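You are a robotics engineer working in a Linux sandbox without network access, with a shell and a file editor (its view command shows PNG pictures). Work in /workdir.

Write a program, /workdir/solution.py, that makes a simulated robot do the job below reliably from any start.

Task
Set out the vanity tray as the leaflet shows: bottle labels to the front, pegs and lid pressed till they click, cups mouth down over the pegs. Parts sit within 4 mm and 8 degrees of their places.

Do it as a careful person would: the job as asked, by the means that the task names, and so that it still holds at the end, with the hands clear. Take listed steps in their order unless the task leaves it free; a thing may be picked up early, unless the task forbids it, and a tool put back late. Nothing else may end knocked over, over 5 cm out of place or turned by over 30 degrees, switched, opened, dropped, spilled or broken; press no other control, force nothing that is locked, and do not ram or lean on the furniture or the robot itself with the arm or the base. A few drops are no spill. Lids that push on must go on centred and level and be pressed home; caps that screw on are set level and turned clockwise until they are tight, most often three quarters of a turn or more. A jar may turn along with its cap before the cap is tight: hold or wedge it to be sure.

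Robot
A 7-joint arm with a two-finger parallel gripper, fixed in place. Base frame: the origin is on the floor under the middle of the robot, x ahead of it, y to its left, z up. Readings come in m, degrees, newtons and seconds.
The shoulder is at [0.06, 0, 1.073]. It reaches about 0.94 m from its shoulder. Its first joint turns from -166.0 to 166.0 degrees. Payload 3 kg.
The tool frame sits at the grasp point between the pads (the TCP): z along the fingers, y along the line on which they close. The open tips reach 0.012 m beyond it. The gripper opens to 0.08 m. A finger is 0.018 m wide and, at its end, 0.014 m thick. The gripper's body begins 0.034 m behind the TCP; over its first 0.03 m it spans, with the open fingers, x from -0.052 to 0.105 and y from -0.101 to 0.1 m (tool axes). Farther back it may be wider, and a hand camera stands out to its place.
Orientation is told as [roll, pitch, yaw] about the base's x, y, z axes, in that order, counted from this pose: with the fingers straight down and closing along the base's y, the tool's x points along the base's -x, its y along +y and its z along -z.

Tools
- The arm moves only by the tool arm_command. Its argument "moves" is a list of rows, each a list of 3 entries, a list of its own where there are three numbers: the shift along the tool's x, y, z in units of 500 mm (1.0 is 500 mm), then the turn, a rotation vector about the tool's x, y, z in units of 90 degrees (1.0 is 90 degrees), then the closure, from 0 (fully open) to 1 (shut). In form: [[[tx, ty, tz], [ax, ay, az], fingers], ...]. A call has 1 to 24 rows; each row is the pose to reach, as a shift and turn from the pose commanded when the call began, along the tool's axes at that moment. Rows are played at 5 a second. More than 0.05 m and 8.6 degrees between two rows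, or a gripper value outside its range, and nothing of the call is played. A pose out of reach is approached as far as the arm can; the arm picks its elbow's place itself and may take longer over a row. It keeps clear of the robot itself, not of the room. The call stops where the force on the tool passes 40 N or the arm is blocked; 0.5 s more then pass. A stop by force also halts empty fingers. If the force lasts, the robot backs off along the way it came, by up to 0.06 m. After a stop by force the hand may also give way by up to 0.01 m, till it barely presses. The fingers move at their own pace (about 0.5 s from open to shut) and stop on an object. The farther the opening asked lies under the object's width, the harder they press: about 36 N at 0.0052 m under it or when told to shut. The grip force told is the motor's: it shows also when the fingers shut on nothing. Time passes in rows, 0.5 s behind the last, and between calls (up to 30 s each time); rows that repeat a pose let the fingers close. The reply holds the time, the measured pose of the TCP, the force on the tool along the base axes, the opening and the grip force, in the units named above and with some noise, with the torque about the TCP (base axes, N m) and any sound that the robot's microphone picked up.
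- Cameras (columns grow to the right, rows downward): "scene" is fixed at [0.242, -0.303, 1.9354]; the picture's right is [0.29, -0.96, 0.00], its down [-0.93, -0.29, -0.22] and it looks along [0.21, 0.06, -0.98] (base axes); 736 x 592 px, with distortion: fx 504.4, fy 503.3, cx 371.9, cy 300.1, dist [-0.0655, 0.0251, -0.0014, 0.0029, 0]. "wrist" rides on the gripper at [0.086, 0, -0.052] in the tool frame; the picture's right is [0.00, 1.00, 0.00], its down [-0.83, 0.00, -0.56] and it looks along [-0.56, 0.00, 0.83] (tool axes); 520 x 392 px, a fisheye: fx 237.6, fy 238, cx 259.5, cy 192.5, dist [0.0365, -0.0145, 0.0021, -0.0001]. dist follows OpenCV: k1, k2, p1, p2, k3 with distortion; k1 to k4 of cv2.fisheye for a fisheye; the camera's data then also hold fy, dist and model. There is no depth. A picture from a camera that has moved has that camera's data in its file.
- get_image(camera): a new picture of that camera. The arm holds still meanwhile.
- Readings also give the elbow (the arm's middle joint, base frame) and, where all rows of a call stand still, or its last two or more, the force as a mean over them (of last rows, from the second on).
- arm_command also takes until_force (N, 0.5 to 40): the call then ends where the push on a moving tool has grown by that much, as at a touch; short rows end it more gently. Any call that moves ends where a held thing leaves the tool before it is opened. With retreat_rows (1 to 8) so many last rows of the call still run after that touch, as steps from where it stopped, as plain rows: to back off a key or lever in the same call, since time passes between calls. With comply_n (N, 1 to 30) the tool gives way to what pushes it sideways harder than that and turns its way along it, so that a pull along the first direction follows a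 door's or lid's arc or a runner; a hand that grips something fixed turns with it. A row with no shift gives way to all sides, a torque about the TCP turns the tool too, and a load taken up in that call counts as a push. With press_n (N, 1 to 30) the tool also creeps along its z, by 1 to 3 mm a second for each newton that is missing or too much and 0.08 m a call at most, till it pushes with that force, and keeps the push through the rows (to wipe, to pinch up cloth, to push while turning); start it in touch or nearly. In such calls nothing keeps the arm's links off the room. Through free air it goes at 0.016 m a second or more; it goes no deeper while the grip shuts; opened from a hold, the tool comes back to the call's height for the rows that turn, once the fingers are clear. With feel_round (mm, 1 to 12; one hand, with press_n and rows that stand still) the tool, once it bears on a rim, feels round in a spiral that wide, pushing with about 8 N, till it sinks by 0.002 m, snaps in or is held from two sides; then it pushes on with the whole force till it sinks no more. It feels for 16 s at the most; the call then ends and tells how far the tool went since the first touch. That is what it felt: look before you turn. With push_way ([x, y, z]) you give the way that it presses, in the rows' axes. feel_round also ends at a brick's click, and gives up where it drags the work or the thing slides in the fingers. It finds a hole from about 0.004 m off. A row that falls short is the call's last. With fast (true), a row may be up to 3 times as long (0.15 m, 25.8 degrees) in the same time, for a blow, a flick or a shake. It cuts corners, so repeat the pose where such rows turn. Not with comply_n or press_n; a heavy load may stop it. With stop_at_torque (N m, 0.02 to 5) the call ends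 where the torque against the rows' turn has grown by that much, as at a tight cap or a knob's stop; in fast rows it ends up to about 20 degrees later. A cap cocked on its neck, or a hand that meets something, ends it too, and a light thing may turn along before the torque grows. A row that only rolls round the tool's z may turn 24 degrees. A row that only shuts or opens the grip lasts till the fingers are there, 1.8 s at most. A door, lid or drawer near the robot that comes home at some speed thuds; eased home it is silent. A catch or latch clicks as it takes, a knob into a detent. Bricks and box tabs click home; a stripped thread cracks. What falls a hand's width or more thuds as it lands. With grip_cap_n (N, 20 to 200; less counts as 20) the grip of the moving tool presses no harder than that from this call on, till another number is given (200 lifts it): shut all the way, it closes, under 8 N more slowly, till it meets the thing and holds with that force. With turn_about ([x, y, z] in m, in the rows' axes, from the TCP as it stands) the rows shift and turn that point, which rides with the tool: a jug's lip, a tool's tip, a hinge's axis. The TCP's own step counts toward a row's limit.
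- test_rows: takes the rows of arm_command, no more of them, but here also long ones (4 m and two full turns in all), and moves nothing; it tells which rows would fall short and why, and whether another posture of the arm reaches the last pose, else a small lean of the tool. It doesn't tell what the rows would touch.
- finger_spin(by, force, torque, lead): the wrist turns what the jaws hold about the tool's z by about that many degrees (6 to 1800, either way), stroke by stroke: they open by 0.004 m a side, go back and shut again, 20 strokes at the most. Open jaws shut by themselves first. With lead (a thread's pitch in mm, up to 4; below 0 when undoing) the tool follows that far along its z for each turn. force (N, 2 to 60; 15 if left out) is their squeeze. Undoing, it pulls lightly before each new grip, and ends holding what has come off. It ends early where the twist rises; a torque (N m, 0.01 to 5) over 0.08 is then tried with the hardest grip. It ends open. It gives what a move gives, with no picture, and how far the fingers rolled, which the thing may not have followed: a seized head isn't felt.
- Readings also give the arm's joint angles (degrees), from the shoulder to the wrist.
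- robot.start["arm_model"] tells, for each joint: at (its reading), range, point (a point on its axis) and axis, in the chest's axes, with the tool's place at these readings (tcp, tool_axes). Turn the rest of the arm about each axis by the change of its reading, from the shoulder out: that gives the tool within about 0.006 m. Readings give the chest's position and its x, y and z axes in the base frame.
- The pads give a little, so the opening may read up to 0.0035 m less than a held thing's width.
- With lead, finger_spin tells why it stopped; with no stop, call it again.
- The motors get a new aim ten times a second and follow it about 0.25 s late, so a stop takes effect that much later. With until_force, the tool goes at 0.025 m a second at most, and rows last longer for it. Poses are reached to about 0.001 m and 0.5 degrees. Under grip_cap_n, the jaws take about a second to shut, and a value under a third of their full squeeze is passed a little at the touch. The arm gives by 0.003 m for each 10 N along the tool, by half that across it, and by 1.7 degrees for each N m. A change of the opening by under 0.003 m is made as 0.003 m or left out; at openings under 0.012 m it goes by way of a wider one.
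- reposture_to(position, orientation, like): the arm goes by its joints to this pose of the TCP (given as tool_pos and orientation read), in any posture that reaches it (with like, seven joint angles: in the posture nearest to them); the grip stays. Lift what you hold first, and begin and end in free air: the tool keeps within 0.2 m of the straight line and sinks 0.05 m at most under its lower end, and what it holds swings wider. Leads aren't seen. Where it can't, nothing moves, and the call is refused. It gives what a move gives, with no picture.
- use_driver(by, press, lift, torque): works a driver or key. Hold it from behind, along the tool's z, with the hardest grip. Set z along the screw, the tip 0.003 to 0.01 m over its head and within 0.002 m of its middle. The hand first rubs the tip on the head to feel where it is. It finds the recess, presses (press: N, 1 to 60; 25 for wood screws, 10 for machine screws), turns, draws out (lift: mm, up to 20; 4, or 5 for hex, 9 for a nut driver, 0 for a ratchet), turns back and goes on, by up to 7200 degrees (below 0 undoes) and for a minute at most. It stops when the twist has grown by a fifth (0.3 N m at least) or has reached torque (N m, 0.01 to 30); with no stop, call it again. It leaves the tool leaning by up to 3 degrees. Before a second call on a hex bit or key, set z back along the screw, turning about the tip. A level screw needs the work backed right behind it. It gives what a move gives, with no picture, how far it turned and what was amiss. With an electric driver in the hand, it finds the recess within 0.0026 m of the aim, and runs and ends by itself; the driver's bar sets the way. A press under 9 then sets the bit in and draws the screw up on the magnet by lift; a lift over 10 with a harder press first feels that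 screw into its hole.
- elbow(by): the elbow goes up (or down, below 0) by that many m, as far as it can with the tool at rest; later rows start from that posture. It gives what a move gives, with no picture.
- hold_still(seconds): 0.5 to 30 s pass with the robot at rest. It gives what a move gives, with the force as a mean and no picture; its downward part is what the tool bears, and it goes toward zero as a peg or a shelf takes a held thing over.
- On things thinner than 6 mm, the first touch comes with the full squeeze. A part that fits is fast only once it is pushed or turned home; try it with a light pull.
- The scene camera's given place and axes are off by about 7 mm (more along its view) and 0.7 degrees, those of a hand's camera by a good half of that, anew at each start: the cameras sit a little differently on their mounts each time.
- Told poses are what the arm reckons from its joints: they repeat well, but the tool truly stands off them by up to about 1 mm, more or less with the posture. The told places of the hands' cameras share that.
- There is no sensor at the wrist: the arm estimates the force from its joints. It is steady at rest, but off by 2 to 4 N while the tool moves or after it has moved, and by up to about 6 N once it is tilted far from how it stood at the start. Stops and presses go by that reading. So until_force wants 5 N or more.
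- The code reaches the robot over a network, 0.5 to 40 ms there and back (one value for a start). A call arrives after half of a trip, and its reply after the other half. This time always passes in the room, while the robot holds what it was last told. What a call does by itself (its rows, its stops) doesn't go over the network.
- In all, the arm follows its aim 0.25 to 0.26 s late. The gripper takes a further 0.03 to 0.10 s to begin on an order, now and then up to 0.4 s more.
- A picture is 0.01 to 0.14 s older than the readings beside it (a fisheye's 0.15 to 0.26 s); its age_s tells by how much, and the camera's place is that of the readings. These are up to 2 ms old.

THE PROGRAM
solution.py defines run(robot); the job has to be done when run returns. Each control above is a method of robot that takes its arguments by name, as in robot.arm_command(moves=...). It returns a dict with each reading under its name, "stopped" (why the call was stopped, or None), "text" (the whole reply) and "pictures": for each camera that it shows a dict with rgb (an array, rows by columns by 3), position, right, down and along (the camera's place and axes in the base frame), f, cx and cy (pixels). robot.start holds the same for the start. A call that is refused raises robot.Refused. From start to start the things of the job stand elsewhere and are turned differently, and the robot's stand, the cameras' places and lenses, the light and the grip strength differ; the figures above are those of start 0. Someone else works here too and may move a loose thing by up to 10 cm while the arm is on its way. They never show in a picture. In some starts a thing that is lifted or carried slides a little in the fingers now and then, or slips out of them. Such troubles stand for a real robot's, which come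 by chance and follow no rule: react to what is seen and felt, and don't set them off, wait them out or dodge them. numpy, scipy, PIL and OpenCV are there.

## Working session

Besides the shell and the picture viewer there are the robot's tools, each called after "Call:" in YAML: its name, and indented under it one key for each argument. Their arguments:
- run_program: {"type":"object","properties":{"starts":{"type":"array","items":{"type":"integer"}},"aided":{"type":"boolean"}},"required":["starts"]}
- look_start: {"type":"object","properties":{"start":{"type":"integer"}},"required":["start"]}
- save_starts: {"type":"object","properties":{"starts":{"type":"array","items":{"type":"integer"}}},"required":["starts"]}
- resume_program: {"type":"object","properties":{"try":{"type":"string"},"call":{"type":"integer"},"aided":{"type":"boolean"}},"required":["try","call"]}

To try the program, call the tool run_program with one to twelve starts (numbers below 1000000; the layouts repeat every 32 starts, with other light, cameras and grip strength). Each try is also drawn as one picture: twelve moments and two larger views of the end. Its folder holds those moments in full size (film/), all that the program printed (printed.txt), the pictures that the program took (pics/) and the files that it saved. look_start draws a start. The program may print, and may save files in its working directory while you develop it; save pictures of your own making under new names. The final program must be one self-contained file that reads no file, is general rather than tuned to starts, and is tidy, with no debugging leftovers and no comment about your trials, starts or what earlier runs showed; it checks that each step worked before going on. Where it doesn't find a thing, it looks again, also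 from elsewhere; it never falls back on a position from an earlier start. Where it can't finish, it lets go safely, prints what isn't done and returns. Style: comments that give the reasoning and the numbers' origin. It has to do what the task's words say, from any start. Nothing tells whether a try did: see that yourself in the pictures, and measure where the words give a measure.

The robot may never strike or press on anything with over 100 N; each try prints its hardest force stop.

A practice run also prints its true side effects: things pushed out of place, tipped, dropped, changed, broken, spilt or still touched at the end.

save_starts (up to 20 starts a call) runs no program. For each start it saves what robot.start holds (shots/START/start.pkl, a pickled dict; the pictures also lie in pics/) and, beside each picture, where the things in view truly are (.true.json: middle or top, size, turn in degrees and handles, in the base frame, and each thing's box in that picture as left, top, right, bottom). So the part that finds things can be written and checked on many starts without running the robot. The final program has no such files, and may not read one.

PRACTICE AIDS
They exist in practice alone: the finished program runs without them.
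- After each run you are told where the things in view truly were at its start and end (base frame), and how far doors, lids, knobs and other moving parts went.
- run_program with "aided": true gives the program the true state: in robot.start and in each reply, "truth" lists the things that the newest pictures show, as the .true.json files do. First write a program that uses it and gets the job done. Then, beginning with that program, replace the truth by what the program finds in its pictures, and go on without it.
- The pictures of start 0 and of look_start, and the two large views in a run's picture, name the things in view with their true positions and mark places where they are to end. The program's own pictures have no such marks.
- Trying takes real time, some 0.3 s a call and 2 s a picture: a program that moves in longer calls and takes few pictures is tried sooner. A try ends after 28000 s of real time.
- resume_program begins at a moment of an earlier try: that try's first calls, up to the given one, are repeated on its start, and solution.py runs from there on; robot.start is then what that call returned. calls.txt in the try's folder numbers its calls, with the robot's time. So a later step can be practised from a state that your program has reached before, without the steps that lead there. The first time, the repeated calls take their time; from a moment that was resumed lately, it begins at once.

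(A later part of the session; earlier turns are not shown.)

```bash
cd /workdir; cat src/g_job.py
```

```text
# ----------------------------------------------------------------------------------------------
# The job
# ----------------------------------------------------------------------------------------------

@dataclass
class Load:
    """The part in the fingers."""
    thing: Thing
    grip: Grip
    pose: np.ndarray    # in the tool frame
    width: float        # the opening that was read once it was gripped
    origin: Place
    taken_at: np.ndarray

    @property
    def edge_on(self):
        """Whether the camera sees no more of it than a thin edge."""
        return self.grip.hold.width < 5

    def skin(self):
        return transform(self.pose, self.thing.kind.shape.skin(7 * MM))

    def as_seen(self, step):
        """Its pose in the tool frame after a shift and a turn, and wider between the pads by a share."""
        squash = (self.width / MM + 1) / self.grip.hold.width if self.thing.kind.dent else 1
        return stepped(step) @ np.diag([1, squash + step[6], 1, 1]) @ self.pose

    def fit(self, views, others, reaches, start=(0, 0, 0), slack=1.0):
        """Fits it to pictures: (support, pose). It starts so far (mm) along the pads and down
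        between them, and turned by so many degrees."""
        kind = self.thing.kind
        along, sink, turn = start
        slack = max(slack, 3 * lying(self.origin.pose))     # the tips' mere corners hold it less firmly
        start = np.array([*(along * MM * np.eye(3)[0] - sink * MM * views[0].tool[2, :3]), 0, turn * DEG, 0, 0])
        # The pads give a little. What is held by one end droops, and what came out of a holder may
        # have leant in it. Rounded edges make it look narrower, which must not pass for distance.
        sigma = [0.8 * MM * slack, 0.4 * MM, 0.6 * MM * slack, (1 if self.grip.hold.x else 0.3) * DEG,
                 (0.8 if self.thing.home else 0.4) * DEG * slack, 0.3 * DEG,
                 (2 if kind.dent else 0.5) * MM / np.ptp(transform(self.pose, kind.shape.corners())[:, 1])]
        fit = fit_edges(kind.shape, lambda step: [(view, view.camera, view.tool @ self.as_seen(start + step))
                                                  for view in views], sigma, reaches, others)
        return fit.support, stepped(start + fit.step) @ self.pose

    def fit_slid(self, views, others, alongs=(0,), sinks=(0,), turns=(0,), slack=3):
        """The best fit among these ways in which it can have slid between the pads."""
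        return max((self.fit(views, others, (4, 3, 2, 2), start, slack) for start in product(alongs, sinks, turns)),
                   key=lambda fit: fit[0])


SINKS = range(0, 24, 4)     # mm; a part that has slid farther is no longer between the pads
# The pockets leave about 1 mm of play. A part that lands on the rim twice is tried off by so many
# millimetres along the pads, where the pictures tell least, and across them.
TRIES = [(0, 0), (0, 0), (-1.4, 0), (1.4, 0), (0, -1.4), (0, 1.4), (-2.7, 0), (2.7, 0),
         (-1, -1), (1, 1), (1, -1), (-1, 1), (0, -2.7), (0, 2.7), (-4, 0), (4, 0)]


class Job:
    def __init__(self, robot):
        self.arm = Arm(robot)
        self.world = World()
        self.load = None
        self.astray = []        # things that are not where they were thought to be
        self.cleared = []       # things that only seemed so, for the way the hand looked at them

    # Getting about ---------------------------------------------------------------------------

    def check_load(self, look=False):
        """Raises trouble if the fingers have lost their load."""
        arm, load = self.arm, self.load
        if load is None:
            return
        if load.thing.kind.dent:    # so light a grip hardly shows in the readings
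            there = not (look or arm.alarmed) or load.fit_slid([arm.look()], self.world.obstacles(), sinks=SINKS)[0] > 0.35
        else:
            there = arm.width > 0.6 * load.width and arm.state["gripper_force"] > 5
        if not there:
            # It has fallen to the counter, or on to what stands there, somewhere under the hand.
            T = arm.tool @ load.pose
            self.world.put(load.thing, upright(*T[:2, 3], self.world.counter, yaw_of(T)))
            self.load = self.world.carried = None
            load.thing.label = 0
            self.astray.append(load.thing)
            raise Trouble(f"the {load.thing.name} slipped out of the fingers")

    def move(self, poses, **options):
        arm = self.arm
        for _ in range(3):
            arrived = arm.follow(poses, **options)
            self.check_load()
            if arrived:
                return
            if arm.state["stopped"] and not arm.alarmed:
                break
            poses = poses[np.argmin([gap(arm.tool, T)[0] for T in poses]):]
        raise Trouble(f"the arm did not get there ({arm.state['stopped'] or 'out of reach'})")

    def route(self, goal):
        """A way to the goal. A load is carried low, so as not to fall far. The empty hand goes high
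        if it can, over things that someone may have moved meanwhile."""
        arm, terrain = self.arm, self.world.terrain()
        skin = gripper_skin(max(arm.width, arm.opening))
        if self.load:
            return plan_route(arm.chain, terrain, arm.tool, arm.joints, goal, np.vstack([skin, self.load.skin()]))
        return (plan_route(arm.chain, terrain, arm.tool, arm.joints, goal, skin, goal[2, 3])
                or plan_route(arm.chain, terrain, arm.tool, arm.joints, goal, skin))

    def travel(self, goal):
        route = self.route(goal)
        if route is None:
            raise Trouble("there is no way to get there")
        self.move(route[:-1])
        self.arm.tidy_posture()     # here it still has room all round
        self.check_load()
        if gap(self.arm.aimed, goal)[0] > 3 * MM:
            self.move([goal])

    def fly(self, position, yaw, tilt):
        """Takes a picture from high over everything; yaw counts from the bearing."""
        arm = self.arm
        bearing, radius = arm.chain.polar(np.array(position))
        for radius in np.clip(radius, 0.40, 0.74) + np.array([0, -0.05, 0.05, -0.1, 0.1, -0.16]):
            place = arm.chain.shoulder[:2] + radius * np.array([np.cos(bearing), np.sin(bearing)])
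            route = self.route(pose([*place, position[2]], tool_axes(bearing + yaw * DEG, tilt * DEG)))
            if route:
                arm.follow(route)
                arm.tidy_posture()
                break
        return arm.look()

    def lower(self, goal, marks=(), force=6):
        """Goes straight down to the goal till it touches; tells how far it stopped short.

        A stop takes effect a quarter of a second late, so it crawls near the marks: the heights
        over the goal at which a touch is to be expected."""
        arm, marks = self.arm, list(marks)
        for _ in range(5):
            before, heights = arm.tool, [max(arm.aimed[2, 3] - goal[2, 3], MM)]
            while heights[-1] > 0:
                near = any(-3 * MM < heights[-1] - mark < 6 * MM for mark in marks)
                heights.append(max(heights[-1] - (1.2 if near else 4) * MM, 0))
            arrived = arm.follow([shifted(goal, height * UP) for height in heights[1:]], until_force=force)
            self.check_load()
            # The force reading jumps by some newtons as the arm sets off, so a stop is a touch
            # only if a second try gets no farther.
            if arrived or before[2, 3] - arm.tool[2, 3] < 0.8 * MM:
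                break
            marks.append(arm.tool[2, 3] - goal[2, 3])
        return arm.tool[2, 3] - goal[2, 3]

    # Surveying -------------------------------------------------------------------------------

    def find_tray(self):
        self.arm.follow([self.arm.raised(1.12 - self.arm.tool[2, 3])])
        tray = self.world.tray
        for bearing in np.radians([20, -20, 55, -55, 0]):
            out = np.array([np.cos(bearing), np.sin(bearing)])
            view = self.fly((*(self.arm.chain.shoulder[:2] + 0.52 * out), 1.14), 0, -10)
            search = Search([view], upright(*0.5 * out, COUNTER, bearing), (1.0, 1.2), 5 * MM)
            for T in search.candidates(tray, 3):
                T, fit = fit_pose(TRAY.shape, T, [view], [0.01, 0.01, 0.01, 0.01, 0.01, 0.05], (5, 3, 2))
                if fit.support > 0.6 and fit.count > 250:
                    tray.pose = upright(*T[:2, 3], COUNTER, yaw_of(T))
                    return view
        raise Trouble("the tray is nowhere to be seen")

    def calibrate(self, views, doubt):
        """Finds how the hand camera really sits, and the tray, from pictures taken all round it.
        The camera is turned about the pads, and shifted by about doubt at most."""
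        def placing(step):
            mount = pose(PAD_TIPS) @ stepped(step) @ pose(-PAD_TIPS) @ self.arm.mount
            return [(view, view.tool @ mount, nudged(start, step[6:])) for view in views]

        start = self.world.tray.pose
        sigma = [doubt] * 3 + [0.5 * DEG] * 3 + [0.01, 0.01, 2 * MM, 0, 0, 2 * DEG]     # the tray lies flat
        fit = fit_edges(TRAY.shape, placing, sigma, (12, 9, 6, 4, 3, 2, 2))
        for view, camera, tray in placing(fit.step):
            view.camera = camera
        self.arm.mount = inverse(view.tool) @ camera
        self.world.tray.pose, self.world.counter = tray, tray[2, 3]
        note("calibrated", round(fit.support, 3), 1000 * (place_by_pads(views) - self.arm.mount[:3, 3]))

    def sweep(self, turn=0, height=0.34):
        """Pictures of the counter all round the tray."""
        stations = [(0.44, 0, 175, -22), (0.22, 0.02, 175, -22), (-0.2, 0.1, 175, -22), (-0.42, 0.08, 175, -22),
                    (-0.44, -0.12, 0, -15), (-0.22, -0.16, 0, -15), (0.2, -0.16, 0, -15), (0.44, -0.14, 0, -15)]
        return [self.fly(transform(self.world.tray.pose, (x, y, height)), yaw + turn, tilt)
                for x, y, yaw, tilt in stations]

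    def survey(self):
        world = self.world
        views = [self.find_tray()]
        over = transform(world.tray.pose, (0, -0.04, 0.29))
        views += [self.fly(over, yaw, tilt) for yaw, tilt in ((-85, 0), (0, 18), (0, -25), (90, 0), (175, 0))]
        self.calibrate(views, 5 * MM)
        # From afar a shift of the camera looks much like a turn; the pads, close by, tell them apart.
        self.arm.mount[:3, 3] = place_by_pads(views)
        self.calibrate(views, 0)
        views += self.sweep()
        world.take_stock(views)
        if len(world.standing()) < len(world.things):
            world.take_stock(views + self.sweep(turn=-80, height=0.31))
        world.extent = Delaunay([thing.pose[:2, 3] for thing in world.standing()])

    def look_round(self, thing, near):
        """Seeks a thing about this pose, from two sides or four: (sighting, pictures)."""
        views = []
        for yaws in ((0, 180), (90, -90)):
            views += [self.fly((*thing.kind.middle(near)[:2], self.world.counter + 0.29), yaw, -22) for yaw in yaws]
            sighting = self.world.search_round(thing, near, views)
            note(f"   relocate {thing.name} {sighting.rating:.2f}", sighting.pose is not None and (sighting.pose[:3, 3] - near[:3, 3]) * 1000, 0 if sighting.pose is None else round(lean_of(sighting.pose) / DEG))
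            # What lies may be propped on something, which takes pictures from all sides to tell.
            if sighting.rating > (SURE if sighting.host else PLAIN) and lean_of(sighting.pose) < 5 * DEG:
                break
        return sighting, views

    def seek(self, thing):
        """Looks for a thing that is not where it was: near there, and unless it is plain to see
        there, all over the counter. If it is nowhere, it is left without a pose."""
        world, near, best, views = self.world, thing.pose, Sighting(), []
        if near is None and thing.home and world.home(thing).host.pose is not None:
            near = world.home(thing).pose
        if near is not None:
            best, views = self.look_round(thing, near)
        if best.rating < (SURE if best.host else PLAIN):
            search = world.whole_counter(views + self.sweep(-40, 0.31), thing, *world.contents(thing))
            afar = world.search_for(thing, search, groups=3)
            note(f"   afar {afar.rating:.2f}")
            if afar.rating > max(best.rating - 0.1, GONE) and (best.rating < SURE or gap(afar.pose, best.pose)[0] > 0.1):
                best, views = max((best, views), self.look_round(thing, afar.pose), key=lambda pair: pair[0].rating)
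        if best.rating > SURE:
            world.accept(thing, best, views)
        else:
            world.forget(thing)

    # Taking ----------------------------------------------------------------------------------

    def approach(self, move):
        """Comes down over the part; tells whether all is still as the move was planned for."""
        thing, world, arm, planned = move.thing, self.world, self.arm, move.thing.pose
        arm.opening = move.grip.opening
        hover = over(thing, planned @ move.grip.tool, arm.opening)
        high = shifted(hover, max(world.counter + 0.24 - hover[2, 3], 0.03) * UP)
        views = []
        if self.route(high):
            self.travel(high)
            views.append(arm.look())
            loose = [other for other in world.standing(*self.cleared) if not other.host]
            self.astray += world.missing(loose, views[0])
            if self.astray:
                return False
            self.move([hover])
        else:
            self.travel(hover)
        views.append(arm.look())
        # It may have been moved since the first picture.
        latest = world.refine(thing, thing.pose, views[-1:])[1]
        note(f"  latest {latest:.2f}")
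        if latest < FOUND and not thing.host and thing not in self.cleared:
            self.astray.append(thing)
            return False
        guesses, doubt = [thing.pose], 3 * MM
        if thing.kind is SIGN and thing.host:   # edge on it shows little; its slot tells more
            T, rating = world.refine(thing.host, thing.host.pose, views)
            note(f"  holder {rating:.2f}", 1000 * (T[:3, 3] - thing.host.pose[:3, 3]))
            if rating > FOUND:
                world.put(thing.host, T)
                guesses, doubt = [thing.pose] + caught(SIGN, world.home(thing)), 0.2 * MM
        T, rating = world.best(thing, guesses, views, doubt)
        note(f"  hover {rating:.2f}", 1000 * (T[:3, 3] - planned[:3, 3]), round(wrap(yaw_of(T) - yaw_of(planned)) / DEG, 1))
        doubles = thing.kind.doubles(T)
        counts = [sum(view.confirms(thing.kind.shape, each, world.obstacles(thing)) for view in views) for each in doubles]
        if len(doubles) > 1: note(f"  alike {counts[0]:.0f} {max(counts):.0f} {np.median(counts):.0f}", np.argmax(counts))
        if max(counts) > counts[0] + 8:
            T, rating = world.refine(thing, doubles[np.argmax(counts)], views)
        if rating >= FOUND:
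            world.put(thing, T)
< truncated lines 279-318 >
...)
        support, held = load.fit(views, others, (2, 2, 2) if load.edge_on else (4, 3, 2, 2))
        rival, other = load.fit_slid(views, others, alongs=(-2.5, 2.5), slack=1)
        load.pose = other if rival > support + 0.15 and not load.edge_on else held
        note(f"  closed w{arm.width * 1000:.1f} f{arm.state['gripper_force']} s{support:.2f} r{rival:.2f}", 1000 * (load.pose - before)[:3, 3])

    def shove(self, move):
        """Pushes a fallen part out of a tight corner, slowly, so that it does not roll on."""
        thing, arm = move.thing, self.arm
        self.astray.append(thing)
        self.descend(thing.pose @ move.grip.tool)
        self.world.put(thing, move.place.pose)
        arm.follow([move.place.pose @ move.grip.tool], stride=4 * MM, until_force=10)
        note("  shoved", arm.state["stopped"], 1000 * (arm.tool - move.place.pose @ move.grip.tool)[:3, 3])
        self.move([over(thing, arm.aimed, 0)], stride=0.012)

    # Setting down ----------------------------------------------------------------------------

    def aim(self, place):
        """The tool's pose that has the part at the place."""
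        return place.pose @ inverse(self.load.pose)

    def clear_of(self, tool, room):
        """The tool raised till the part that it holds is so far over all that is under it."""
        headroom = self.world.terrain().headroom(transform(tool, self.load.skin()), 2)
        return shifted(tool, (room - headroom) * UP)

    def feel_foot(self, place):
        """Finds by touch how far the part has slid, by setting it on the rim beside its place."""
        arm, load = self.arm, self.load
        on_rim = shifted(self.aim(place), place.depth * UP)
        # Off to the side of a pad, the push can't turn it between the pads.
        sides = np.sign([-load.pose[1, 3]]) if load.grip.hold.x else (1, -1)
        tools = np.array([shifted(on_rim, side * off * MM * unit(on_rim[:3, 1] * [1, 1, 0]))
                          for off in (7, 4) for side in sides])
        margins = self.world.terrain().margin(carried(tools, gripper_skin(arm.width)))
        beside = tools[np.minimum(margins, 4).argmax()]
        self.move([shifted(beside, (arm.tool[2, 3] - beside[2, 3]) * UP)])
        sunk = self.lower(shifted(beside, -0.012 * UP), marks=np.arange(0, 0.04, 0.006)) - 0.012
        note("  felt", round(1000 * sunk, 1), _n())
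        self.move([arm.raised(0.008)])
        if abs(sunk) > 2.5 * MM:
            load.pose = inverse(arm.tool) @ shifted(arm.tool @ load.pose, -sunk * UP)

    def gauge(self, place, views, landed, feel):
        """Finds how the part sits in the fingers now, and how a bottle's label faces in them."""
        load, others = self.load, self.world.obstacles()
        kind, before = load.thing.kind, load.pose
        support, held = load.fit(views, others, (3, 2, 2))
        rival, slid = load.fit_slid(views, others, sinks=SINKS)
        note(f"  gauge {support:.2f}", 1000 * (held - before)[:3, 3], f"slid {rival:.2f}", 1000 * (slid - before)[:3, 3], _n())
        if rival < 0.35:
            self.check_load(look=True)
        # Rims behind the part can pass for its own edges, so it takes a touch to prove a slide.
        sinks = np.linalg.norm(slid[:3, 3] - held[:3, 3]) > 3 * MM and rival > support + 0.15
        if place.snug(kind) and (feel or sinks):
            self.feel_foot(place)
            support, held = load.fit(views, others, (3, 2, 2))
        # A landing on a rim pushes one side of its foot up, which can turn it between the pads.
        if landed or support < 0.45:
            rival, turned = load.fit_slid(views, others, sinks=(0,) if support > 0.45 else SINKS,
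                                          turns=(0, -3, 3, -7, 7, -12, 12), slack=2)
            note(f"  refit {support:.2f} turned {rival:.2f}", 1000 * (turned - load.pose)[:3, 3], round(gap(turned, load.pose)[1] / DEG))
            held = turned if rival > support + (0.1 if landed else 0.25) else held
        load.pose = held
        if kind is BOTTLE and not lying(load.origin.pose):
            turn = label_turn(load.thing, [(view, view.tool @ held) for view in views], others)
            note("  label", turn and round(turn / DEG))
            if turn is not None:
                load.pose, load.thing.label = held @ upright(0, 0, 0, turn), 1e3 * np.abs(wrap(ROUND_ABOUT))
            elif place.host:
                load.thing.label = 0
                raise Trouble("its label is not where it seemed to be")

    def line_up(self, place, landed, feel):
        """Looks at the part and its place from two heights over it, and corrects for both."""
        arm, world, load, views = self.arm, self.world, self.load, []
        for room in (0.04, 0.02):
            self.move([self.clear_of(self.aim(place), room)], stride=0.02)
            views.append(arm.look())
        if not load.edge_on:
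            self.gauge(place, views, landed, feel)
        elif place.host:    # it hardly shows against the tray
            self.feel_foot(place)
        if place.host:
            for view in views:
                view.own.append((load.thing.kind.shape, view.tool @ load.pose))
            world.realign(place.host, views)
        if world.terrain().headroom(transform(self.aim(place), gripper_skin(load.grip.opening)), 0) < -2 * MM:
            raise Trouble("held as it is now, it leaves the hand no room")

    def insert(self, place, offset):
        """Lowers the part at its place, off by so much; tells how high it stuck, or 0 if it is in."""
        arm, load = self.arm, self.load
        home = shifted(self.aim(place), offset)
        start = shifted(home, (place.depth + 6 * MM) * UP)
        self.move([shifted(start, max(arm.tool[2, 3] - start[2, 3], 0) * UP)], stride=0.012)
        arm.clicked = False
        height = self.lower(shifted(home, -3 * MM * UP), marks=(place.depth + 3 * MM, 3 * MM)) - 3 * MM
        # If the floor does not come, the part has been pushed up in the fingers. But a cup is held
        # too lightly for the floor to be felt.
        if height < -2.4 * MM and not load.thing.kind.dent:
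            height = self.lower(shifted(home, -0.013 * UP), marks=(0.004, 0.01)) - 0.013
        note("  lowered", 1000 * offset[:2], 1000 * (arm.tool - home)[:3, 3], "of", place.depth * 1000, arm.state["ft_force"], _n())
        if not (load.thing.clicks and place.host and place.host.name == load.thing.seat[0]):
            return height if height > (3 * MM if place.snug(load.thing.kind) else 0.022) else 0
        if not arm.clicked:
            # The arm gives by some millimetres for each 10 N, so it is sent well past the seat.
            arm.follow([arm.raised(-0.022)], stride=1.1 * MM, until_force=22)
            note("  pushed", arm.clicked, 1000 * (arm.tool - home)[:3, 3], arm.state["ft_force"])
        if not arm.clicked:
            arm.feel_round(force=25, spiral=5)
            note("  pressed", arm.clicked, 1000 * (arm.tool - home)[:3, 3], arm.state["ft_force"], arm.state["stopped"])
        return 0 if arm.clicked else max(height, place.depth)

    def prop(self):
        """Leans the sign on the back wall of its slot; tells its pose there.

        Upright on its thin foot it tips at the least jolt, by the 10 degrees that the slot allows."""
        arm, load = self.arm, self.load
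        rim = pose((0, 0, load.thing.depth * MM))
        leaning = arm.tool @ load.pose @ rim @ stepped([0, 1.8 * MM, 0, -2 * DEG, 0, 0]) @ inverse(rim)
        tool = leaning @ inverse(load.pose)
        self.move([arm.raised(2 * MM), shifted(tool, 2 * MM * UP)], stride=2 * MM)
        self.lower(shifted(tool, -2 * MM * UP), marks=(2 * MM,))
        return leaning

    def release(self, T):
        """Lets go of the part, which is now at T, and lifts the hand off it."""
        load, arm = self.load, self.arm
        self.world.put(load.thing, T)
        self.load = self.world.carried = None
        arm.set_opening(load.grip.opening)
        back = drawn_back(arm.aimed)
        self.move([back] * (back is not arm.aimed) + [over(load.thing, back, arm.opening)], stride=0.012)

    def set_down(self, place):
        thing, arm = self.load.thing, self.arm
        self.travel(self.clear_of(self.aim(place), 0.04))
        offsets = np.pad(TRIES, ((0, 0), (0, 1))) @ rotation(tool_angles(arm.tool)[0] * UP).T * MM
        height = 0
        for count, offset in enumerate(offsets if place.snug(thing.kind) else offsets[:1]):
            # If it was not the rim that stopped it, it has slid in the fingers.
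            slid = count > 0 and abs(height - place.depth) > 3 * MM
            if slid or count in (0, 1, 4, 10):
                self.line_up(place, landed=count > 0 or lying(self.load.origin.pose), feel=slid)
            height = self.insert(place, offset)
            if not height:
                break
            over_rim = self.aim(place)[2, 3] + place.depth + 6 * MM
            self.move([arm.raised(max(over_rim - arm.tool[2, 3], 6 * MM))], stride=0.012)
        else:
            raise Trouble(f"the {thing.name} does not go in")
        thing.host, thing.clicked = place.host, arm.clicked
        self.release(self.prop() if thing.kind is SIGN and place.host else place.pose)
        self.confirm(thing, place)

    def confirm(self, thing, place):
        """Looks whether the part has stayed as it was set; if it seems not, from other sides too."""
        world, views = self.world, [self.arm.look()]
        for yaw in (90, -90, None):
            T, rating = world.refine(thing, thing.pose, views, 1.5 * MM)
            askew, rival = world.best(thing, caught(thing.kind, place), views, 1.5 * MM)
            note(f"  after {rating:.2f} rival {rival:.2f}", 1000 * (T[:3, 3] - place.pose[:3, 3]), round(gap(T, place.pose)[1] / DEG, 1))
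            if rating > max(rival + 0.06, FOUND) or yaw is None:
                break
            views.append(self.fly(place.pose[:3, 3] + 0.25 * UP, yaw, -22))
        if thing.kind is BOTTLE and place.host:
            turn = label_turn(thing, [(views[0], T)], world.obstacles(thing))
            note("  label after", turn and round(turn / DEG))
            if turn and abs(turn) > 9 * DEG:    # from up here it is read to within 6 degrees
                T = T @ upright(0, 0, 0, turn)
        world.put(thing, T if rating >= rival else askew)
        if max(rating, rival) > GONE:
            world.check_seat(thing)
        else:
            self.astray.append(thing)

    def recover(self):
        """After trouble: puts back what is still in the fingers, and lifts the hand clear."""
        if self.load:
            load = self.load
            # Back where it was; on the counter, so turned that the hand is as it was when it took it.
            back = load.taken_at @ load.pose
            back = back if lying(back) else upright(*load.origin.pose[:3, 3], yaw_of(back))
            try:
                self.set_down(load.origin if load.origin.host else Place(back))
            except Trouble as trouble:
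                print(f"While putting the {load.thing.name} back: {trouble}.")
        self.let_go()

    def let_go(self):
        """Lowers what is in the fingers on to whatever is under it, opens, and lifts the hand clear."""
        arm, world = self.arm, self.world
        if self.load:
            thing = self.load.thing
            try:
                self.lower(arm.raised(world.counter - transform(arm.tool, self.load.skin())[:, 2].min()))
                self.astray.append(thing)
                self.release(arm.tool @ self.load.pose)
            except Trouble as trouble:
                print(f"While letting go of the {thing.name}: {trouble}.")
        arm.set_opening(min(max(arm.opening, arm.width + 8 * MM), FULL_OPENING))
        arm.follow([arm.raised(max(world.counter + 0.22 - arm.tool[2, 3], 0))], stride=0.02)

    # The whole -------------------------------------------------------------------------------

    def round_up(self):
        """Finds the things that have gone astray, holders first, since their contents go with them."""
        astray, self.astray = self.astray, []
        astray += [thing.host for thing in astray if not thing.seated and thing.host is not self.world.tray]
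        for thing in self.world.things.values():
            if thing in astray:
                self.seek(thing)
                if thing.pose is not None:
                    self.cleared.append(thing)
                    self.world.check_seat(thing)

    def see_to(self, thing):
        """Gets one part into its seat."""
        troubles = 0
        for _ in range(16):
            move = NO_MOVE
            try:
                if thing.pose is None:
                    self.astray.append(thing)
                self.round_up()
                if thing.pose is None:
                    print(f"The {thing.name} is nowhere to be seen.")
                    note("TROUBLE lost", thing.name)
                    return
                if thing.seated or not self.world.ready_for(thing):
                    return
                move = next_move(self.arm, self.world, thing)
                if np.isinf(move.cost):
                    print(f"There is no way to take the {thing.name} and set it in.")
                    note("TROUBLE no way", thing.name)
                    return
                note(move.thing.name, "seat" if move.place.host else "ASIDE", "cost %.1f" % move.cost, "w", move.grip.hold.width, (tool_angles(move.grip.tool)[:2] / DEG).round(), "call", _n())
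                if not self.approach(move):
                    continue
                if move.grip.opening:
                    self.take(move)
                    self.set_down(move.place)
                else:
                    self.shove(move)
            except Trouble as trouble:
                print(f"{thing.name}: {trouble}.")
                note("TROUBLE", trouble, _n())
                self.recover()
                if move.grip:
                    move.thing.failed += (move.grip,)
                troubles += 1
                if troubles == 5:
                    return

    def inspect(self):
        """Looks the tray over; what does not show in its seat any more is sought."""
        world = self.world
        for x in (-0.13, 0.13):
            view = self.fly(transform(world.tray.pose, (x, -0.03, 0.27)), 0, -5)
            self.astray += world.missing([thing for thing in world.standing() if thing.seated], view)
        self.round_up()

    def work(self):
        """Goes through the leaflet, and once more for whatever is left."""
        self.survey()
        parts = [thing for thing in self.world.things.values() if thing.seat]
        for _ in range(2):
            for part in parts:
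                if not part.seated and self.world.ready_for(part):
                    part.failed = ()
                    self.see_to(part)
            self.inspect()
            if all(part.seated for part in parts):
                break
```

```bash
cd /workdir; sed -n 275,322p src/g_job.py; cat src/z_run.py; ls runs/033_start13 runs/033_start13/film; grep -n "^sign" -A200 runs/033_start13/notes.txt | head -120
```

```text
        if max(counts) > counts[0] + 8:
            T, rating = world.refine(thing, doubles[np.argmax(counts)], views)
        if rating >= FOUND:
            world.put(thing, T)
        elif thing not in self.cleared or rating < GONE:
            self.astray.append(thing)
            return False
        world.read_label(thing, views)
        distance, angle = gap(planned, thing.pose)
        return distance < 4 * MM and angle < 9 * DEG

    def descend(self, tool, feel=0.0):
        """Brings the empty hand straight down to this pose, or by up to feel farther, till it touches."""
        self.move([shifted(tool, (self.arm.tool[2, 3] - tool[2, 3]) * UP)])
        if self.lower(shifted(tool, -feel * UP), marks=[feel] * bool(feel), force=8) > 3 * MM + feel:
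            raise Trouble("the hand met something on its way down")

    def take(self, move):
        thing, arm, grip, kind = move.thing, self.arm, move.grip, move.thing.kind
        tool = thing.pose @ grip.tool
        self.astray.append(thing)   # until it is in the fingers
        # For the edges of the thin sign, the tips must be right down on what it lies on.
        self.descend(tool, feel=3 * MM * (kind is SIGN and lying(thing.pose)))
        if kind.dent:
            # The fingers overshoot on a soft wall and come back; the wall takes a second to follow.
            for _ in range(2):
                arm.set_opening((grip.hold.width - kind.dent) * MM)
                arm.rest(1)
        else:
            arm.set_opening(0, grip_cap_n=kind.squeeze)
            # The pads give, and so the opening reads up to 3.5 mm under the width.
            if not max(grip.hold.width - 5, 1) < arm.width / MM < grip.hold.width + 3:
                raise Trouble(f"the fingers did not close on the {thing.name}")
        self.astray.remove(thing)
        origin = Place(thing.pose) if thing.host is None else Place(inverse(thing.host.pose) @ thing.pose, thing.host, 0.03)
        # The pads have centred and squared it. Along them it is off by what the hand was off.
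        miss = inverse(arm.tool) @ tool
        held = stepped([miss[0, 3], 0, miss[2, 3], 0, miss[0, 2], 0]) @ inverse(grip.tool)
        self.load = load = Load(thing, grip, held, arm.width, origin, arm.tool)
        self.world.carried, thing.host, thing.seated = thing, None, False
        thing.clicked = False
        # A wide search would take one face of the thin sign for the other.
        before = load.pose
        views, others = [arm.look()], self.world.obstacles()
        support, held = load.fit(views, others, (2, 2, 2) if load.edge_on else (4, 3, 2, 2))
        rival, other = load.fit_slid(views, others, alongs=(-2.5, 2.5), slack=1)
        load.pose = other if rival > support + 0.15 and not load.edge_on else held
        note(f"  closed w{arm.width * 1000:.1f} f{arm.state['gripper_force']} s{support:.2f} r{rival:.2f}", 1000 * (load.pose - before)[:3, 3])


def run(robot):
    job = Job(robot)
    try:
        job.work()
    except Trouble as trouble:
        print(f"Giving up: {trouble}.")
        job.let_go()
    left = [thing.name for thing in job.world.things.values() if thing.seat and not thing.seated]
    print("Not done: " + ", ".join(left) + "." if left else "The tray is set out.")
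runs/033_start13:
calls.txt
film
film.png
log.pkl
notes.txt
pics
printed.txt
solution.py

runs/033_start13/film:
00_0s.png
01_86s.png
02_139s.png
03_260s.png
04_445s.png
05_736s.png
06_1036s.png
07_1346s.png
08_1662s.png
09_2047s.png
10_2530s.png
11_2986s.png
699:sign seat cost 0.0 w 3 [ 0. -0.] call 1291
700-  latest 0.68
701-  holder 0.79 [ 0.7  0.2 -0.1]
702-  hover 0.07 [ 0.8  0.1 -0.1] -0.1
703-   relocate rack there 0.91
704-   search rack 0.00 1 0.90
705-   relocate rack 0.91 [-0.5 -0.1  0.1] 0
706-   relocate sign there 0.79
707-   relocate sign 0.79 [0.3 0.4 0.1] 1
708-   TRUTH sign [0.088, 0.454, 0.785] tilt 0 yaw 44.0 [0.745, 0.825] err [ 0.   0.1 -0.4] lean 1
709:sign seat cost 0.0 w 3 [ 0. -0.] call 1308
710-  latest 0.65
711-  holder 0.79 [ 0.5  0.2 -0.2]
712-  hover 0.70 [ 0.9 -0.2 -0.2] 0.2
713-  closed w2.5 f33.4 s0.91 r0.86 [-0.6  0.1 -0.4]
714-   at [0.2034, 0.4462, 0.8732]
715-   STOPPED DROPPED in row 3: the held thing left the tool call 1319
716-TROUBLE the sign slipped out of the fingers 1319
717-   relocate sign there 0.00
718-   search sign 0.00 0 0.00
719-   search sign 0.03 1 0.18
720-   search sign 0.06 2 0.05
721-   search sign 0.09 18 0.13
722-   search free 0.13
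723-   relocate sign 0.41 [-115.     8.5    4.8] 3
724-   TRUTH sign [0.08, 0.449, 0.795] tilt 36 yaw 46.0 [0.745, 0.845] err [  9.2   5.1 -10.6] lean 3
725:sign seat cost 0.0 w 3 [180.  -0.] call 1327
726-  latest 0.41
727-  holder 0.56 [-0.4 -1.2 -0.2]
728-  hover 0.21 [ 1.2 -3.4 -0.3] -0.0
729-  closed w2.5 f33.0 s0.50 r0.56 [-0.1 -0.2 -0. ]
730-  felt -0.2 1344
731-  host 0.81 tray [-0.1  0.5 -0.1]
732-  lowered [0. 0.] [ 0.3  0.6 -0.1] of 10.0 [-0.3, -0.3, 1.0] 1348
733-  after 0.70 rival 0.17 [-0.1  0.3 -0.1] 3.1
734-right peg ASIDE cost 5.4 w 61.8 [-90.  -0.] call 1358
735-  latest 0.65
736-  hover 0.40 [-0.5  1.4  0. ] -0.4
737-  alike 96 96 81 0
738-  closed w59.8 f33.0 s0.92 r0.96 [ 0.1 -0.  -0.4]
739-  gauge 0.87 [ 0.6 -0.1 -0.4] slid 0.86 [ 0.6 -0.1 -0.4] 1373
740-  refit 0.87 turned 0.89 [ 0.6 -0.1 -0.4] 3
741-  lowered [0. 0.] [0.7 0.  0.9] of 0 [0.7, -0.7, 1.2] 1376
742-  after 0.63 rival 0.00 [ 1.  -0.1 -0. ] 0.3
743-right peg seat cost 3.6 w 15.600068037695515 [-0. 42.] call 1379
744-  latest 0.62
745-  hover 0.51 [-1.5  0.4 -0. ] -0.3
746-  alike 135 135 120 0
747-  closed w14.7 f33.3 s0.83 r0.83 [-0.9  0.3  0.8]
748-  gauge 0.83 [-0.4  0.1  0.3] slid 0.83 [-0.4  0.1  0.3] 1395
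749-  refit 0.83 turned 0.83 [-0.4  0.1  0.3] 0
750-  host 0.61 tray [-0.   0.1  0.5]
751-  lowered [0. 0.] [0.2 0.3 6.4] of 6.0 [0.0, -0.9, 2.6] 1398
752-  pushed False [1.2 0.3 6.5] [-0.1, -0.9, 3.0]
753-   HEARD snap call 1400
754-  pressed True [-1.5 -0.4  0.3] [0.3, -0.1, 3.1] stopped in row 24: it sank and bears again, or is held from two sides; the commanded pose is now the measured one
755-  after 0.75 rival 0.00 [-0.2  0.1  0.1] 0.8
756-right cup seat cost 0.0 w 59 [30. -0.] call 1403
757-   review leaflet 0.15 at 0.31 1407
758-  latest 0.47
759-  hover 0.56 [ 0.7  0.2 -0. ] 0.0
760-   STOPPED stopped in row 2: the held thing left the tool; the commanded pose is  call 1412
761-  closed w55.4 f1.7 s0.85 r0.83 [-1.3 -0.  -1.1]
762-  gauge 0.94 [-0.   0.1 -0.2] slid 0.93 [ 0.   0.1 -0.4] 1422
763-  host 0.79 tray [ 0.5 -0.7 -0.1]
764-  lowered [0. 0.] [-0.1 -0.2 -2.1] of 10.0 [1.2, 0.5, 2.8] 1425
765-  after 0.56 rival 0.29 [ 0.   0.6 -0.4] 0.0
766-   review comb 0.25 at 0.30 1432
767-TIMES 2147 cpu 693 {'arm_command': (870, 1140), 'get_image': (447, 247), 'reposture_to': (111, 67), 'hold_still': (4, 4)}
```

```bash
cd /workdir; cat src/f_plan.py
```

```text
# ----------------------------------------------------------------------------------------------
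# Keeping clear of things
# ----------------------------------------------------------------------------------------------

HAND_SKIN = hand_shape(spare=3).skin(9 * MM)
FINGER_SKIN = finger_shape(2 * MM).skin(4 * MM)


def gripper_skin(opening):
    spread = np.sign(FINGER_SKIN) * [0, opening / 2 - MM, 0]
    return np.vstack([HAND_SKIN, FINGER_SKIN + spread])


class Terrain:
    """The height of whatever stands on the counter. The hand only ever goes up and down between
    things, so a pose is free, with the whole way down to it, if the hand stays over this surface."""

    CELL = 2 * MM
    ORIGIN = np.array([-0.4, -1.2])
    MARGINS = (2, 4, 8, 14, 24)     # mm to the side

    def __init__(self, things, floor):
        self.height = np.full((900, 1200), floor, np.float32)
        for shape, T in things:
            corners = transform(T, shape.corners())
            (i0, j0), (i1, j1) = self.cells(corners.min(0) - 2 * MM), self.cells(corners.max(0) + 4 * MM)
            i, j = np.mgrid[i0:i1, j0:j1]
            top = corners[:, 2].max() + 0.01
            sky = np.stack([i * self.CELL + self.ORIGIN[0], j * self.CELL + self.ORIGIN[1],
                            np.full(i.shape, top)], -1).reshape(-1, 3)
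            drop = shape.entry(transform(inverse(T), sky), transform(inverse(T), sky - UP), 0.5 * MM)
            self.height[i0:i1, j0:j1] = np.maximum(self.height[i0:i1, j0:j1], top - drop.reshape(i.shape))
        self.widened = {}

    def cells(self, points):
        index = np.rint((points[..., :2] - self.ORIGIN) / self.CELL).astype(int)
        return index[..., 0].clip(0, 899), index[..., 1].clip(0, 1199)

    def surface(self, margin):
        """The heights, with everything wider by margin (mm) on all sides."""
        if margin not in self.widened:
            disc = cv2.getStructuringElement(cv2.MORPH_ELLIPSE, (abs(margin) + 1,) * 2)
            self.widened[margin] = (cv2.dilate if margin > 0 else cv2.erode)(self.height, disc)
        return self.widened[margin]

    def headroom(self, points, margin):
        """For each set of points: how far it is above everything within margin (mm) of it."""
        return (points[..., 2] - self.surface(margin)[self.cells(points)]).min(-1)

    def bears(self, kind, T):
        """Whether a thing can rest at T: it sinks into nothing, and is propped on all sides of its middle."""
        skin = transform(T, kind.shape.skin(7 * MM))
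        feet = skin[self.headroom(skin[:, None], 6) < 6 * MM] - kind.middle(T)
        return self.headroom(skin, -6) > -6 * MM and (feet @ circle(1, 0, sides=8).T > -4 * MM).any(0).all()

    def margin(self, points):
        """For each set of points: the widest of the margins (mm) that it keeps, or 0."""
        kept, free = np.zeros(len(points)), np.arange(len(points))
        for margin in self.MARGINS:
            free = free[self.headroom(points[free], margin) > 0.5 * MM]
            kept[free] = margin
        return kept


def carried(tools, points):
    """Points of the tool frame, for each of many tool poses."""
    return points @ tools[:, :3, :3].transpose(0, 2, 1) + tools[:, None, :3, 3]


def drawn_back(tool):
    """Where the hand goes as it lets go. If it lies nearly level, it can't rise before it has backed off."""
    return tool @ pose(-0.025 * UP) if tool[2, 2] > -np.cos(58 * DEG) else tool


def over(thing, tool, opening):
    """The tool raised till all of the hand is well over the thing's top."""
    top = transform(thing.pose, thing.kind.shape.corners())[:, 2].max()
    lowest = transform(tool, gripper_skin(opening))[:, 2].min()
    return shifted(tool, max(top + 0.018 - lowest, 0.02) * UP)


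def plan_route(chain, terrain, start, joints, goal, skin, lowest=0.0):
    """Tool poses from start to goal that keep the skin points over everything, or None.

    The tool swings round the shoulder, so that the first joint does most of the work. Where that
    is out of reach, it is first drawn in to where the arm is most nimble, and turned there. Where it
    can't rise over its neighbours at either end, it slips out between them."""
    end_joints, reached = chain.solve(goal[None])
    if not reached[0]:
        return None
    a, b = (np.array([*chain.polar(T[:3, 3]), T[2, 3], *tool_angles(T)]) for T in (start, goal))
    # Of the two ways round, take the one that the last joint's range allows.
    turn = (b[0] - a[0]) - (end_joints[0, 6] - joints[6])
    b[3] = a[3] + turn + wrap(b[3] - a[3] - turn)
    radii = sorted((0.62, 0.5, 0.7), key=lambda radius: abs(radius - a[1]) + abs(radius - b[1]))
    for slip, radius in product((False, True), [None] + radii):
        stations = [a, b]
        if radius:
            stations[1:1] = [np.array([s[0], radius, *s[2:]]) for s in (a, b)]
        course = [a]
        for p, q in zip(stations, stations[1:]):
            length = np.hypot((q[0] - p[0]) * max(p[1], q[1]), q[1] - p[1])
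            rows = int(max(length / 0.043, np.linalg.norm(q[3:] - p[3:]) / (7.8 * DEG))) + 1
            course += list(np.linspace(p, q, 3 * rows + 1)[1:])     # three checks to a row
        tools = np.array([pose([chain.shoulder[0] + r * np.cos(bearing),
                                chain.shoulder[1] + r * np.sin(bearing), z], tool_axes(*angles))
                          for bearing, r, z, *angles in course])
        points = carried(tools, skin)
        short = 0.025 - terrain.headroom(points, 24)
        if slip:
            away = np.minimum(*(np.linalg.norm((points - end)[..., :2], axis=2).max(1) for end in points[[0, -1]]))
            for margin in (14, 8, 4, 2):
                short[away < 6 * margin * MM] = 0.018 - terrain.headroom(points[away < 6 * margin * MM], margin)
        for _ in range(3):
            need = np.maximum(tools[:, 2, 3] + short, max(min(a[2], b[2]), lowest))
            need[[0, -1]] = np.maximum(need[[0, -1]], [a[2], b[2]])
            need = cv2.dilate(need[None], np.ones((1, 7)))[0]
            # Up once and down once, and no higher than it takes.
            tools[:, 2, 3] = np.minimum(np.maximum.accumulate(need),
                                        np.maximum.accumulate(need[::-1])[::-1])
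            way, reached = chain.solve(tools, spare=np.arange(len(tools)) > 2)
            short = np.maximum((0.01 if slip else 0.025) - terrain.headroom(chain.wrist_points(way), 14 if slip else 24), 0)
            if short.max() < MM:
                break
        reached[:3] |= tools[0, 2, 3] < a[2] + 5 * MM       # where it is, it can be
        if reached.all() and short.max() < MM and np.abs(np.diff(way[3:, 6])).max(initial=0) < 1:
            # The arm lags behind its rows; it waits a row at either corner, so as not to cut it.
            return [tools[0], *tools[::3], tools[-1], goal]
    return None


# ----------------------------------------------------------------------------------------------
# Choosing grips
# ----------------------------------------------------------------------------------------------

@dataclass(eq=False)
class Grip:
    tool: np.ndarray    # in the part's frame
    hold: Hold
    cost: float

    @property
    def opening(self):
        return (self.hold.width + 2 * self.hold.spare) * MM


@cache
def grips_of(kind):
    grips = []
    for hold in kind.holds:
        for tilt in np.radians(hold.tilts):
            # The tips end 12 mm beyond the TCP and are 18 mm wide.
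            z = hold.tips + 12 * np.cos(tilt) + 9 * abs(np.sin(tilt))
            for off in {0, -hold.slack, hold.slack}:
                grips += [Grip(upright(hold.x * MM, 0, z * MM, yaw * DEG) @ pose((off * MM, 0, 0), tool_axes(0, tilt)),
                               hold, hold.cost + abs(tilt / (18 * DEG)) ** 1.5 + 2 * bool(off))
                          for yaw in hold.yaws]
    return grips


def grips_lying(kind, T, terrain):
    """Grips for a part that lies at T. One across it, with the hand tilted far towards its top, can
    stand it up, which tilts the hand as far the other way."""
    across = unit(np.cross(UP, T[:3, 2])) if kind.shape.cones else min(T[:3, :2].T, key=lambda axis: abs(axis[2]))
    pinches = []        # the way that the fingers close, the point between them, and the width there
    for waist in np.outer(kind.waists, UP) * MM:
        outside = waist + 0.1 * across @ T[:3, :3]
        pinches.append((across, transform(T, waist), 200 * (1 - kind.shape.entry(outside, waist[None], 0)[0])))
    if kind is PEG:     # short enough to be taken by its ends, as it must be if it has rolled against a wall
        pinches += [(T[:3, 2], kind.middle(T) + off * MM * across, kind.length / MM) for off in (-6, 0, 6)]
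    itself, grips = Terrain([(kind.shape, T)], 0), []
    for closing, middle, width in pinches:
        up = unit(UP - closing[2] * closing)
        axes = np.stack([np.cross(closing, up), closing, up], 1)
        # What stands well is first stood on the counter, and then seated with a proper grip.
        hold = Hold(width, 0, spare=np.clip(width / 4, 4.5, 7), final=kind.wobble > 0)
        for yaw, tilt in product((0, np.pi), np.radians(range(-64, 65, 4))):
            grip = Grip(pose(middle, axes @ tool_axes(yaw, tilt)), hold, 0)
            # The hand stays off everything, but the tips' lowest corner must get under the part's middle.
            skin = transform(grip.tool, gripper_skin(grip.opening))
            rise = max(1.2 * MM - min(terrain.headroom(skin, 2), itself.headroom(skin, 2)), 0)
            bite = (12 * np.cos(tilt) + 9 * abs(np.sin(tilt))) * MM - rise
            if bite > (-2.5 if kind is SIGN else 3) * MM:
                grips.append(Grip(inverse(T) @ shifted(grip.tool, rise * UP), hold, (rise / (6 * MM)) ** 2 + abs(tilt)))
    return grips


def pushes(kind, T, shift, terrain):
    """Poses of the shut fingers, as grips, from which they can push a part that lies at T by this shift."""
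    body, way, grips = transform(T, kind.shape.skin(7 * MM)), unit(shift), []
    track = np.linspace(0, 1, 12)[:, None, None] * shift
    if terrain.headroom(body + track, -6).min() < -3 * MM or not terrain.bears(kind, shifted(T, shift)):
        return []
    for yaw, tilt in product(np.arctan2(way[1], way[0]) + np.arange(4) * 90 * DEG, np.radians((0, 16, -16, 32, -32))):
        tool = pose(kind.middle(T), tool_axes(yaw, tilt))
        skin = transform(tool, gripper_skin(0))
        tips = skin[skin[:, 2] < skin[:, 2].min() + 0.012]
        back = ((body @ way).min() - (tips @ way).max() - 4 * MM) * way
        rise = max(1.2 * MM - terrain.headroom(skin + back + track, 4).min(), 0)
        overlap = body[:, 2].max() - (tips[:, 2].min() + rise)
        if overlap > 3.5 * MM:
            grips.append(Grip(inverse(T) @ shifted(tool, back + rise * UP), Hold(0, 0, spare=0), 8 * MM / overlap))
    return grips


def grips_at(kind, T, terrain):
    return grips_lying(kind, T, terrain) if lying(T) else grips_of(kind)


@dataclass
class Move:
    """One carry: into the part's seat, or else aside."""
    cost: float
    thing: Thing = None
    grip: Grip = None
    place: Place = None


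NO_MOVE = Move(np.inf)


class Planner:
    """Weighs the ways in which one part can be taken and set down. A cost of 1 is about as bad as
    a hand tilted by 18 degrees or passing within 8 mm of something."""

    CROWDING = {24: 0, 14: 0.3, 8: 1, 4: 2.5, 2: 6, 0: np.inf}  # the cost of each margin (mm)

    def __init__(self, arm, world, thing, ignore=()):
        self.arm, self.chain, self.world, self.thing = arm, arm.chain, world, thing
        self.terrain = world.terrain(thing, *ignore)
        self.grips = [grip for grip in grips_at(thing.kind, thing.pose, self.terrain)
                      if not any(np.allclose(grip.tool, failed.tool, atol=2 * MM) for failed in thing.failed)]
        self.seats = [seat.pose for seat in world.seats(thing)]

    def costs(self, grips, poses):
        """How awkward each grip is with the part at each pose; inf where it can't be done."""
        costs = np.full((len(grips), len(poses)), np.inf)
        tools = (np.array(poses) @ np.reshape([grip.tool for grip in grips], (-1, 1, 4, 4))).reshape(-1, 4, 4)
        openings = np.repeat([grip.opening for grip in grips], len(poses))
        for opening in set(openings):
            # Round parts bring the hand to the same pose in many ways.
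            index = np.flatnonzero(openings == opening)
            _, first, same = np.unique(tools[index].round(4) + 0.0, axis=0,
                                       return_index=True, return_inverse=True)
            batches = np.array_split(tools[index[first]], len(first) // 200 + 1)
            costs.flat[index] = np.concatenate([self.tool_costs(b, opening) for b in batches])[same.ravel()]
        return costs

    def tool_costs(self, tools, opening):
        margins = self.terrain.margin(carried(tools, gripper_skin(opening)))
        tilts = np.degrees(np.arccos(-tools[:, 2, 2].clip(-1, 1)))      # of the hand as it is, lying parts too
        costs = np.array([self.CROWDING[margin] for margin in margins]) + np.where(tilts < 76, (tilts / 55) ** 6, np.inf)
        free = np.flatnonzero(np.isfinite(costs))
        if len(free):
            joints, reached = self.chain.solve(tools[free])
            reached &= self.chain.solve(pose(0.05 * UP) @ tools[free])[1]       # to lift it
            wrist = self.chain.wrist_points(joints)
            costs[free[~reached | (self.terrain.headroom(wrist, 8) < 4 * MM)]] = np.inf
            # Corrections need room in the joints: mind a nearly stretched or tightly folded elbow.
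            elbow = joints[:, 3] / DEG
            costs[free] += (np.maximum(0, 52 - elbow) / 9) ** 2 + np.maximum(0, elbow - 150) / 4
        return costs

    def snags(self, grips, T, leaving=False):
        """For each grip: inf if with the part at T the hand would meet the part itself, or else 0."""
        itself = Terrain([(self.thing.kind.shape, T)], 0)
        tools = [drawn_back(T @ grip.tool) if leaving else T @ grip.tool for grip in grips]
        return np.array([0 if itself.headroom(transform(tool, gripper_skin(grip.opening)), 2) > 0 else np.inf
                         for tool, grip in zip(tools, grips)])

    def own_costs(self, grips, T):
        return self.snags(grips, T) + [grip.cost for grip in grips]

    def leaving(self, grips, goals):
        """How awkward each grip is with the part at each of these goals, which differ only in place and turn."""
        return self.costs(grips, goals) + self.snags(grips, goals[0], leaving=True)[:, None]

    def seating_with(self, grips):
        costs = np.full((len(grips), len(self.seats)), np.inf)
        final = np.flatnonzero([grip.hold.final for grip in grips])
        costs[final] = self.leaving([grips[i] for i in final], self.seats)
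        return costs

    @cached_property
    def taking(self):
        return self.costs(self.grips, [self.thing.pose])[:, 0] + self.own_costs(self.grips, self.thing.pose)

    @cached_property
    def seating(self):
        return self.seating_with(self.grips)

    def load(self, grip):
        """The skin of the hand with the part in it."""
        part = transform(inverse(grip.tool), self.thing.kind.shape.skin(7 * MM))
        return np.vstack([gripper_skin(grip.opening), part])

    def cheapest(self, costs, grips, goals):
        """Of a table of costs by grip and goal, the least one for which there are ways, too."""
        arm, chain, costs, terrain = self.arm, self.chain, costs.copy(), self.world.terrain()
        for _ in range(20):
            if not np.isfinite(costs).any():
                break
            i, j = np.unravel_index(costs.argmin(), costs.shape)
            grip = grips[i]
            start, goal = self.thing.pose @ grip.tool, goals[j] @ grip.tool
            if not plan_route(chain, terrain, arm.tool, arm.joints, over(self.thing, start, grip.opening),
                              gripper_skin(grip.opening)):
                costs[i] = np.inf
            elif not plan_route(chain, self.terrain, start, chain.solve(start[None])[0][0], goal, self.load(grip)):
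                costs[i, j] = np.inf
            else:
                return costs[i, j], grip, j
        return np.inf, None, 0

    def direct(self):
        cost, grip, j = self.cheapest(self.taking[:, None] + self.seating, self.grips, self.seats)
        return Move(cost, self.thing, grip, self.world.seats(self.thing)[j])

    def spots(self, places, rest):
        return [upright(*place, self.world.counter, yaw) @ rest for place in places for yaw in np.arange(12) * 30 * DEG]

    def aside(self, places, rest=np.eye(4)):
        """To one of these places, resting so, and turned so that the next carry is easy."""
        kind = self.thing.kind
        if not len(places):
            return NO_MOVE
        spots = self.spots(places, rest)
        again = grips_at(kind, spots[0], Terrain([], self.world.counter))
        onward = self.seating_with(again).min(1)
        if lying(rest):
            stood = self.leaving(again, self.spots(places, np.eye(4))).min(1)
            onward = np.minimum(onward, stood + kind.wobble + 4)
        onward += self.own_costs(again, spots[0])
        second = onward.argsort()[:16]
        # If the seat is hemmed in for now, any turn will do for a part that is to stand.
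        later = (self.costs([again[i] for i in second], spots) + onward[second, None]).min(
            0, initial=np.inf if lying(rest) else 20)
        # Standing a part up leaves so few of the grips that all must be tried.
        first = np.flatnonzero(np.isfinite(self.taking)) if lying(self.thing.pose) else self.taking.argsort()[:8]
        grips = [self.grips[i] for i in first]
        cost, grip, j = self.cheapest(self.taking[first, None] + self.leaving(grips, spots) + later, grips, spots)
        return Move(cost + (0 if lying(rest) else kind.wobble), self.thing, grip, Place(spots[j]))

    def free_places(self, shun=(), rest=np.eye(4)):
        """Roomy places within easy reach, where the counter is sure to be: amid the things as found."""
        size = np.linalg.norm(transform(rest, self.thing.kind.shape.corners())[:, :2], axis=1).max()
        places = np.mgrid[-0.2:1:0.015, -1:1:0.015].reshape(2, -1).T
        places = places[self.world.extent.find_simplex(places) >= 0]
        low, tall = (cv2.distanceTransform((self.terrain.height < self.world.counter + height).astype(np.uint8),
                                           cv2.DIST_L2, 3)[self.terrain.cells(places)] * Terrain.CELL
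                     for height in (2 * MM, 40 * MM))
        merit = np.minimum(tall, 0.12) - 0.5 * np.maximum(np.abs(self.chain.polar(places)[1] - 0.57) - 0.1, 0)
        for point in shun:
            merit -= np.maximum(0.22 - np.linalg.norm(places - point[:2], axis=1), 0)
        merit[low < size + 12 * MM] = -np.inf
        chosen = []
        while len(chosen) < 4 and np.isfinite(merit.max()):
            chosen.append(places[merit.argmax()])
            merit[np.linalg.norm(places - chosen[-1], axis=1) < 0.09] = -np.inf
        return chosen

    def rescue(self):
        """For a part that has fallen over: straight to its seat, or stood up, or else laid where there is room."""
        kind, T = self.thing.kind, self.thing.pose
        move = min(self.direct(), self.aside(self.free_places()), key=lambda move: move.cost)
        if np.isinf(move.cost) and kind.lies:
            # Of the ways in which it can lie, the one that has the same side up.
            rest = max((kind.resting(tip, spin + turn) for tip, spin in kind.lies
                        for turn in (range(0, 360, 2) if kind.shape.cones else (0, 180))),
                       key=lambda rest: rest[2, :3] @ T[2, :3])
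            move = self.aside(self.free_places(rest=rest), rest)
        return move

    def shove(self):
        """For a fallen part that no grip gets at: a push, along it or across, to where one does."""
        kind, T, moves = self.thing.kind, self.thing.pose, [NO_MOVE]
        ways = circle(1, 0, sides=4) @ rotation(np.arctan2(T[1, 2], T[0, 2]) * UP).T
        for way, distance in product(ways, np.array([7, 13, 19, 26, 50, 100, 160]) * MM):
            goal, grips = shifted(T, distance * way), pushes(kind, T, distance * way, self.terrain)
            if grips and (distance < 0.03 or self.world.extent.find_simplex(kind.middle(goal)[:2]) >= 0):
                later = self.costs(grips_lying(kind, goal, self.terrain), [goal]).min(initial=np.inf)
                costs = self.costs(grips, [T, goal]).sum(1) + self.own_costs(grips, T) + later + distance / 0.02
                cost, grip, _ = self.cheapest(costs[:, None], grips, [goal])
                moves.append(Move(cost, self.thing, grip, Place(goal)))
        return min(moves, key=lambda move: move.cost)

    def ease(self):
        return self.taking.min(initial=np.inf) + (0 if lying(self.thing.pose) else self.seating.min())


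def next_move(arm, world, thing):
    """The next carry on the way to having this part seated: straight there if that is easy enough,
    else to a place where it can be taken anew, or else of another part that is in the way."""
    planner = Planner(arm, world, thing)
    move = planner.rescue() if lying(thing.pose) else planner.direct()
    if move.cost < (np.inf if lying(thing.pose) else 8):
        return move
    if np.isfinite(planner.ease()) and not lying(thing.pose):
        aside = planner.aside(planner.free_places())
        move = aside if aside.cost + 4 < move.cost else move
    if move.cost < 14:
        return move
    ends = [thing.pose[:3, 3], planner.seats[0][:3, 3]]
    loose = [other for other in world.things.values() if other is not thing and other.seat
             and other.pose is not None and not other.seated and np.isfinite(other.kind.wobble)]
    # Imagine all loose parts gone, then put back those that do no harm, the farthest first.
    loose.sort(key=lambda other: -np.linalg.norm(other.pose[:3, 3] - ends, axis=1).min())
    limit = Planner(arm, world, thing, loose).ease() + 3
    for other in list(loose) if planner.ease() > limit else []:
        rest = [each for each in loose if each is not other]
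        if Planner(arm, world, thing, rest).ease() <= limit:
            loose = rest
    for other in reversed(loose) if planner.ease() > limit else []:
        clearing = Planner(arm, world, other)
        cleared = clearing.aside(clearing.free_places(shun=ends))
        if np.isfinite(cleared.cost):
            return cleared
    return planner.shove() if lying(thing.pose) else move
```

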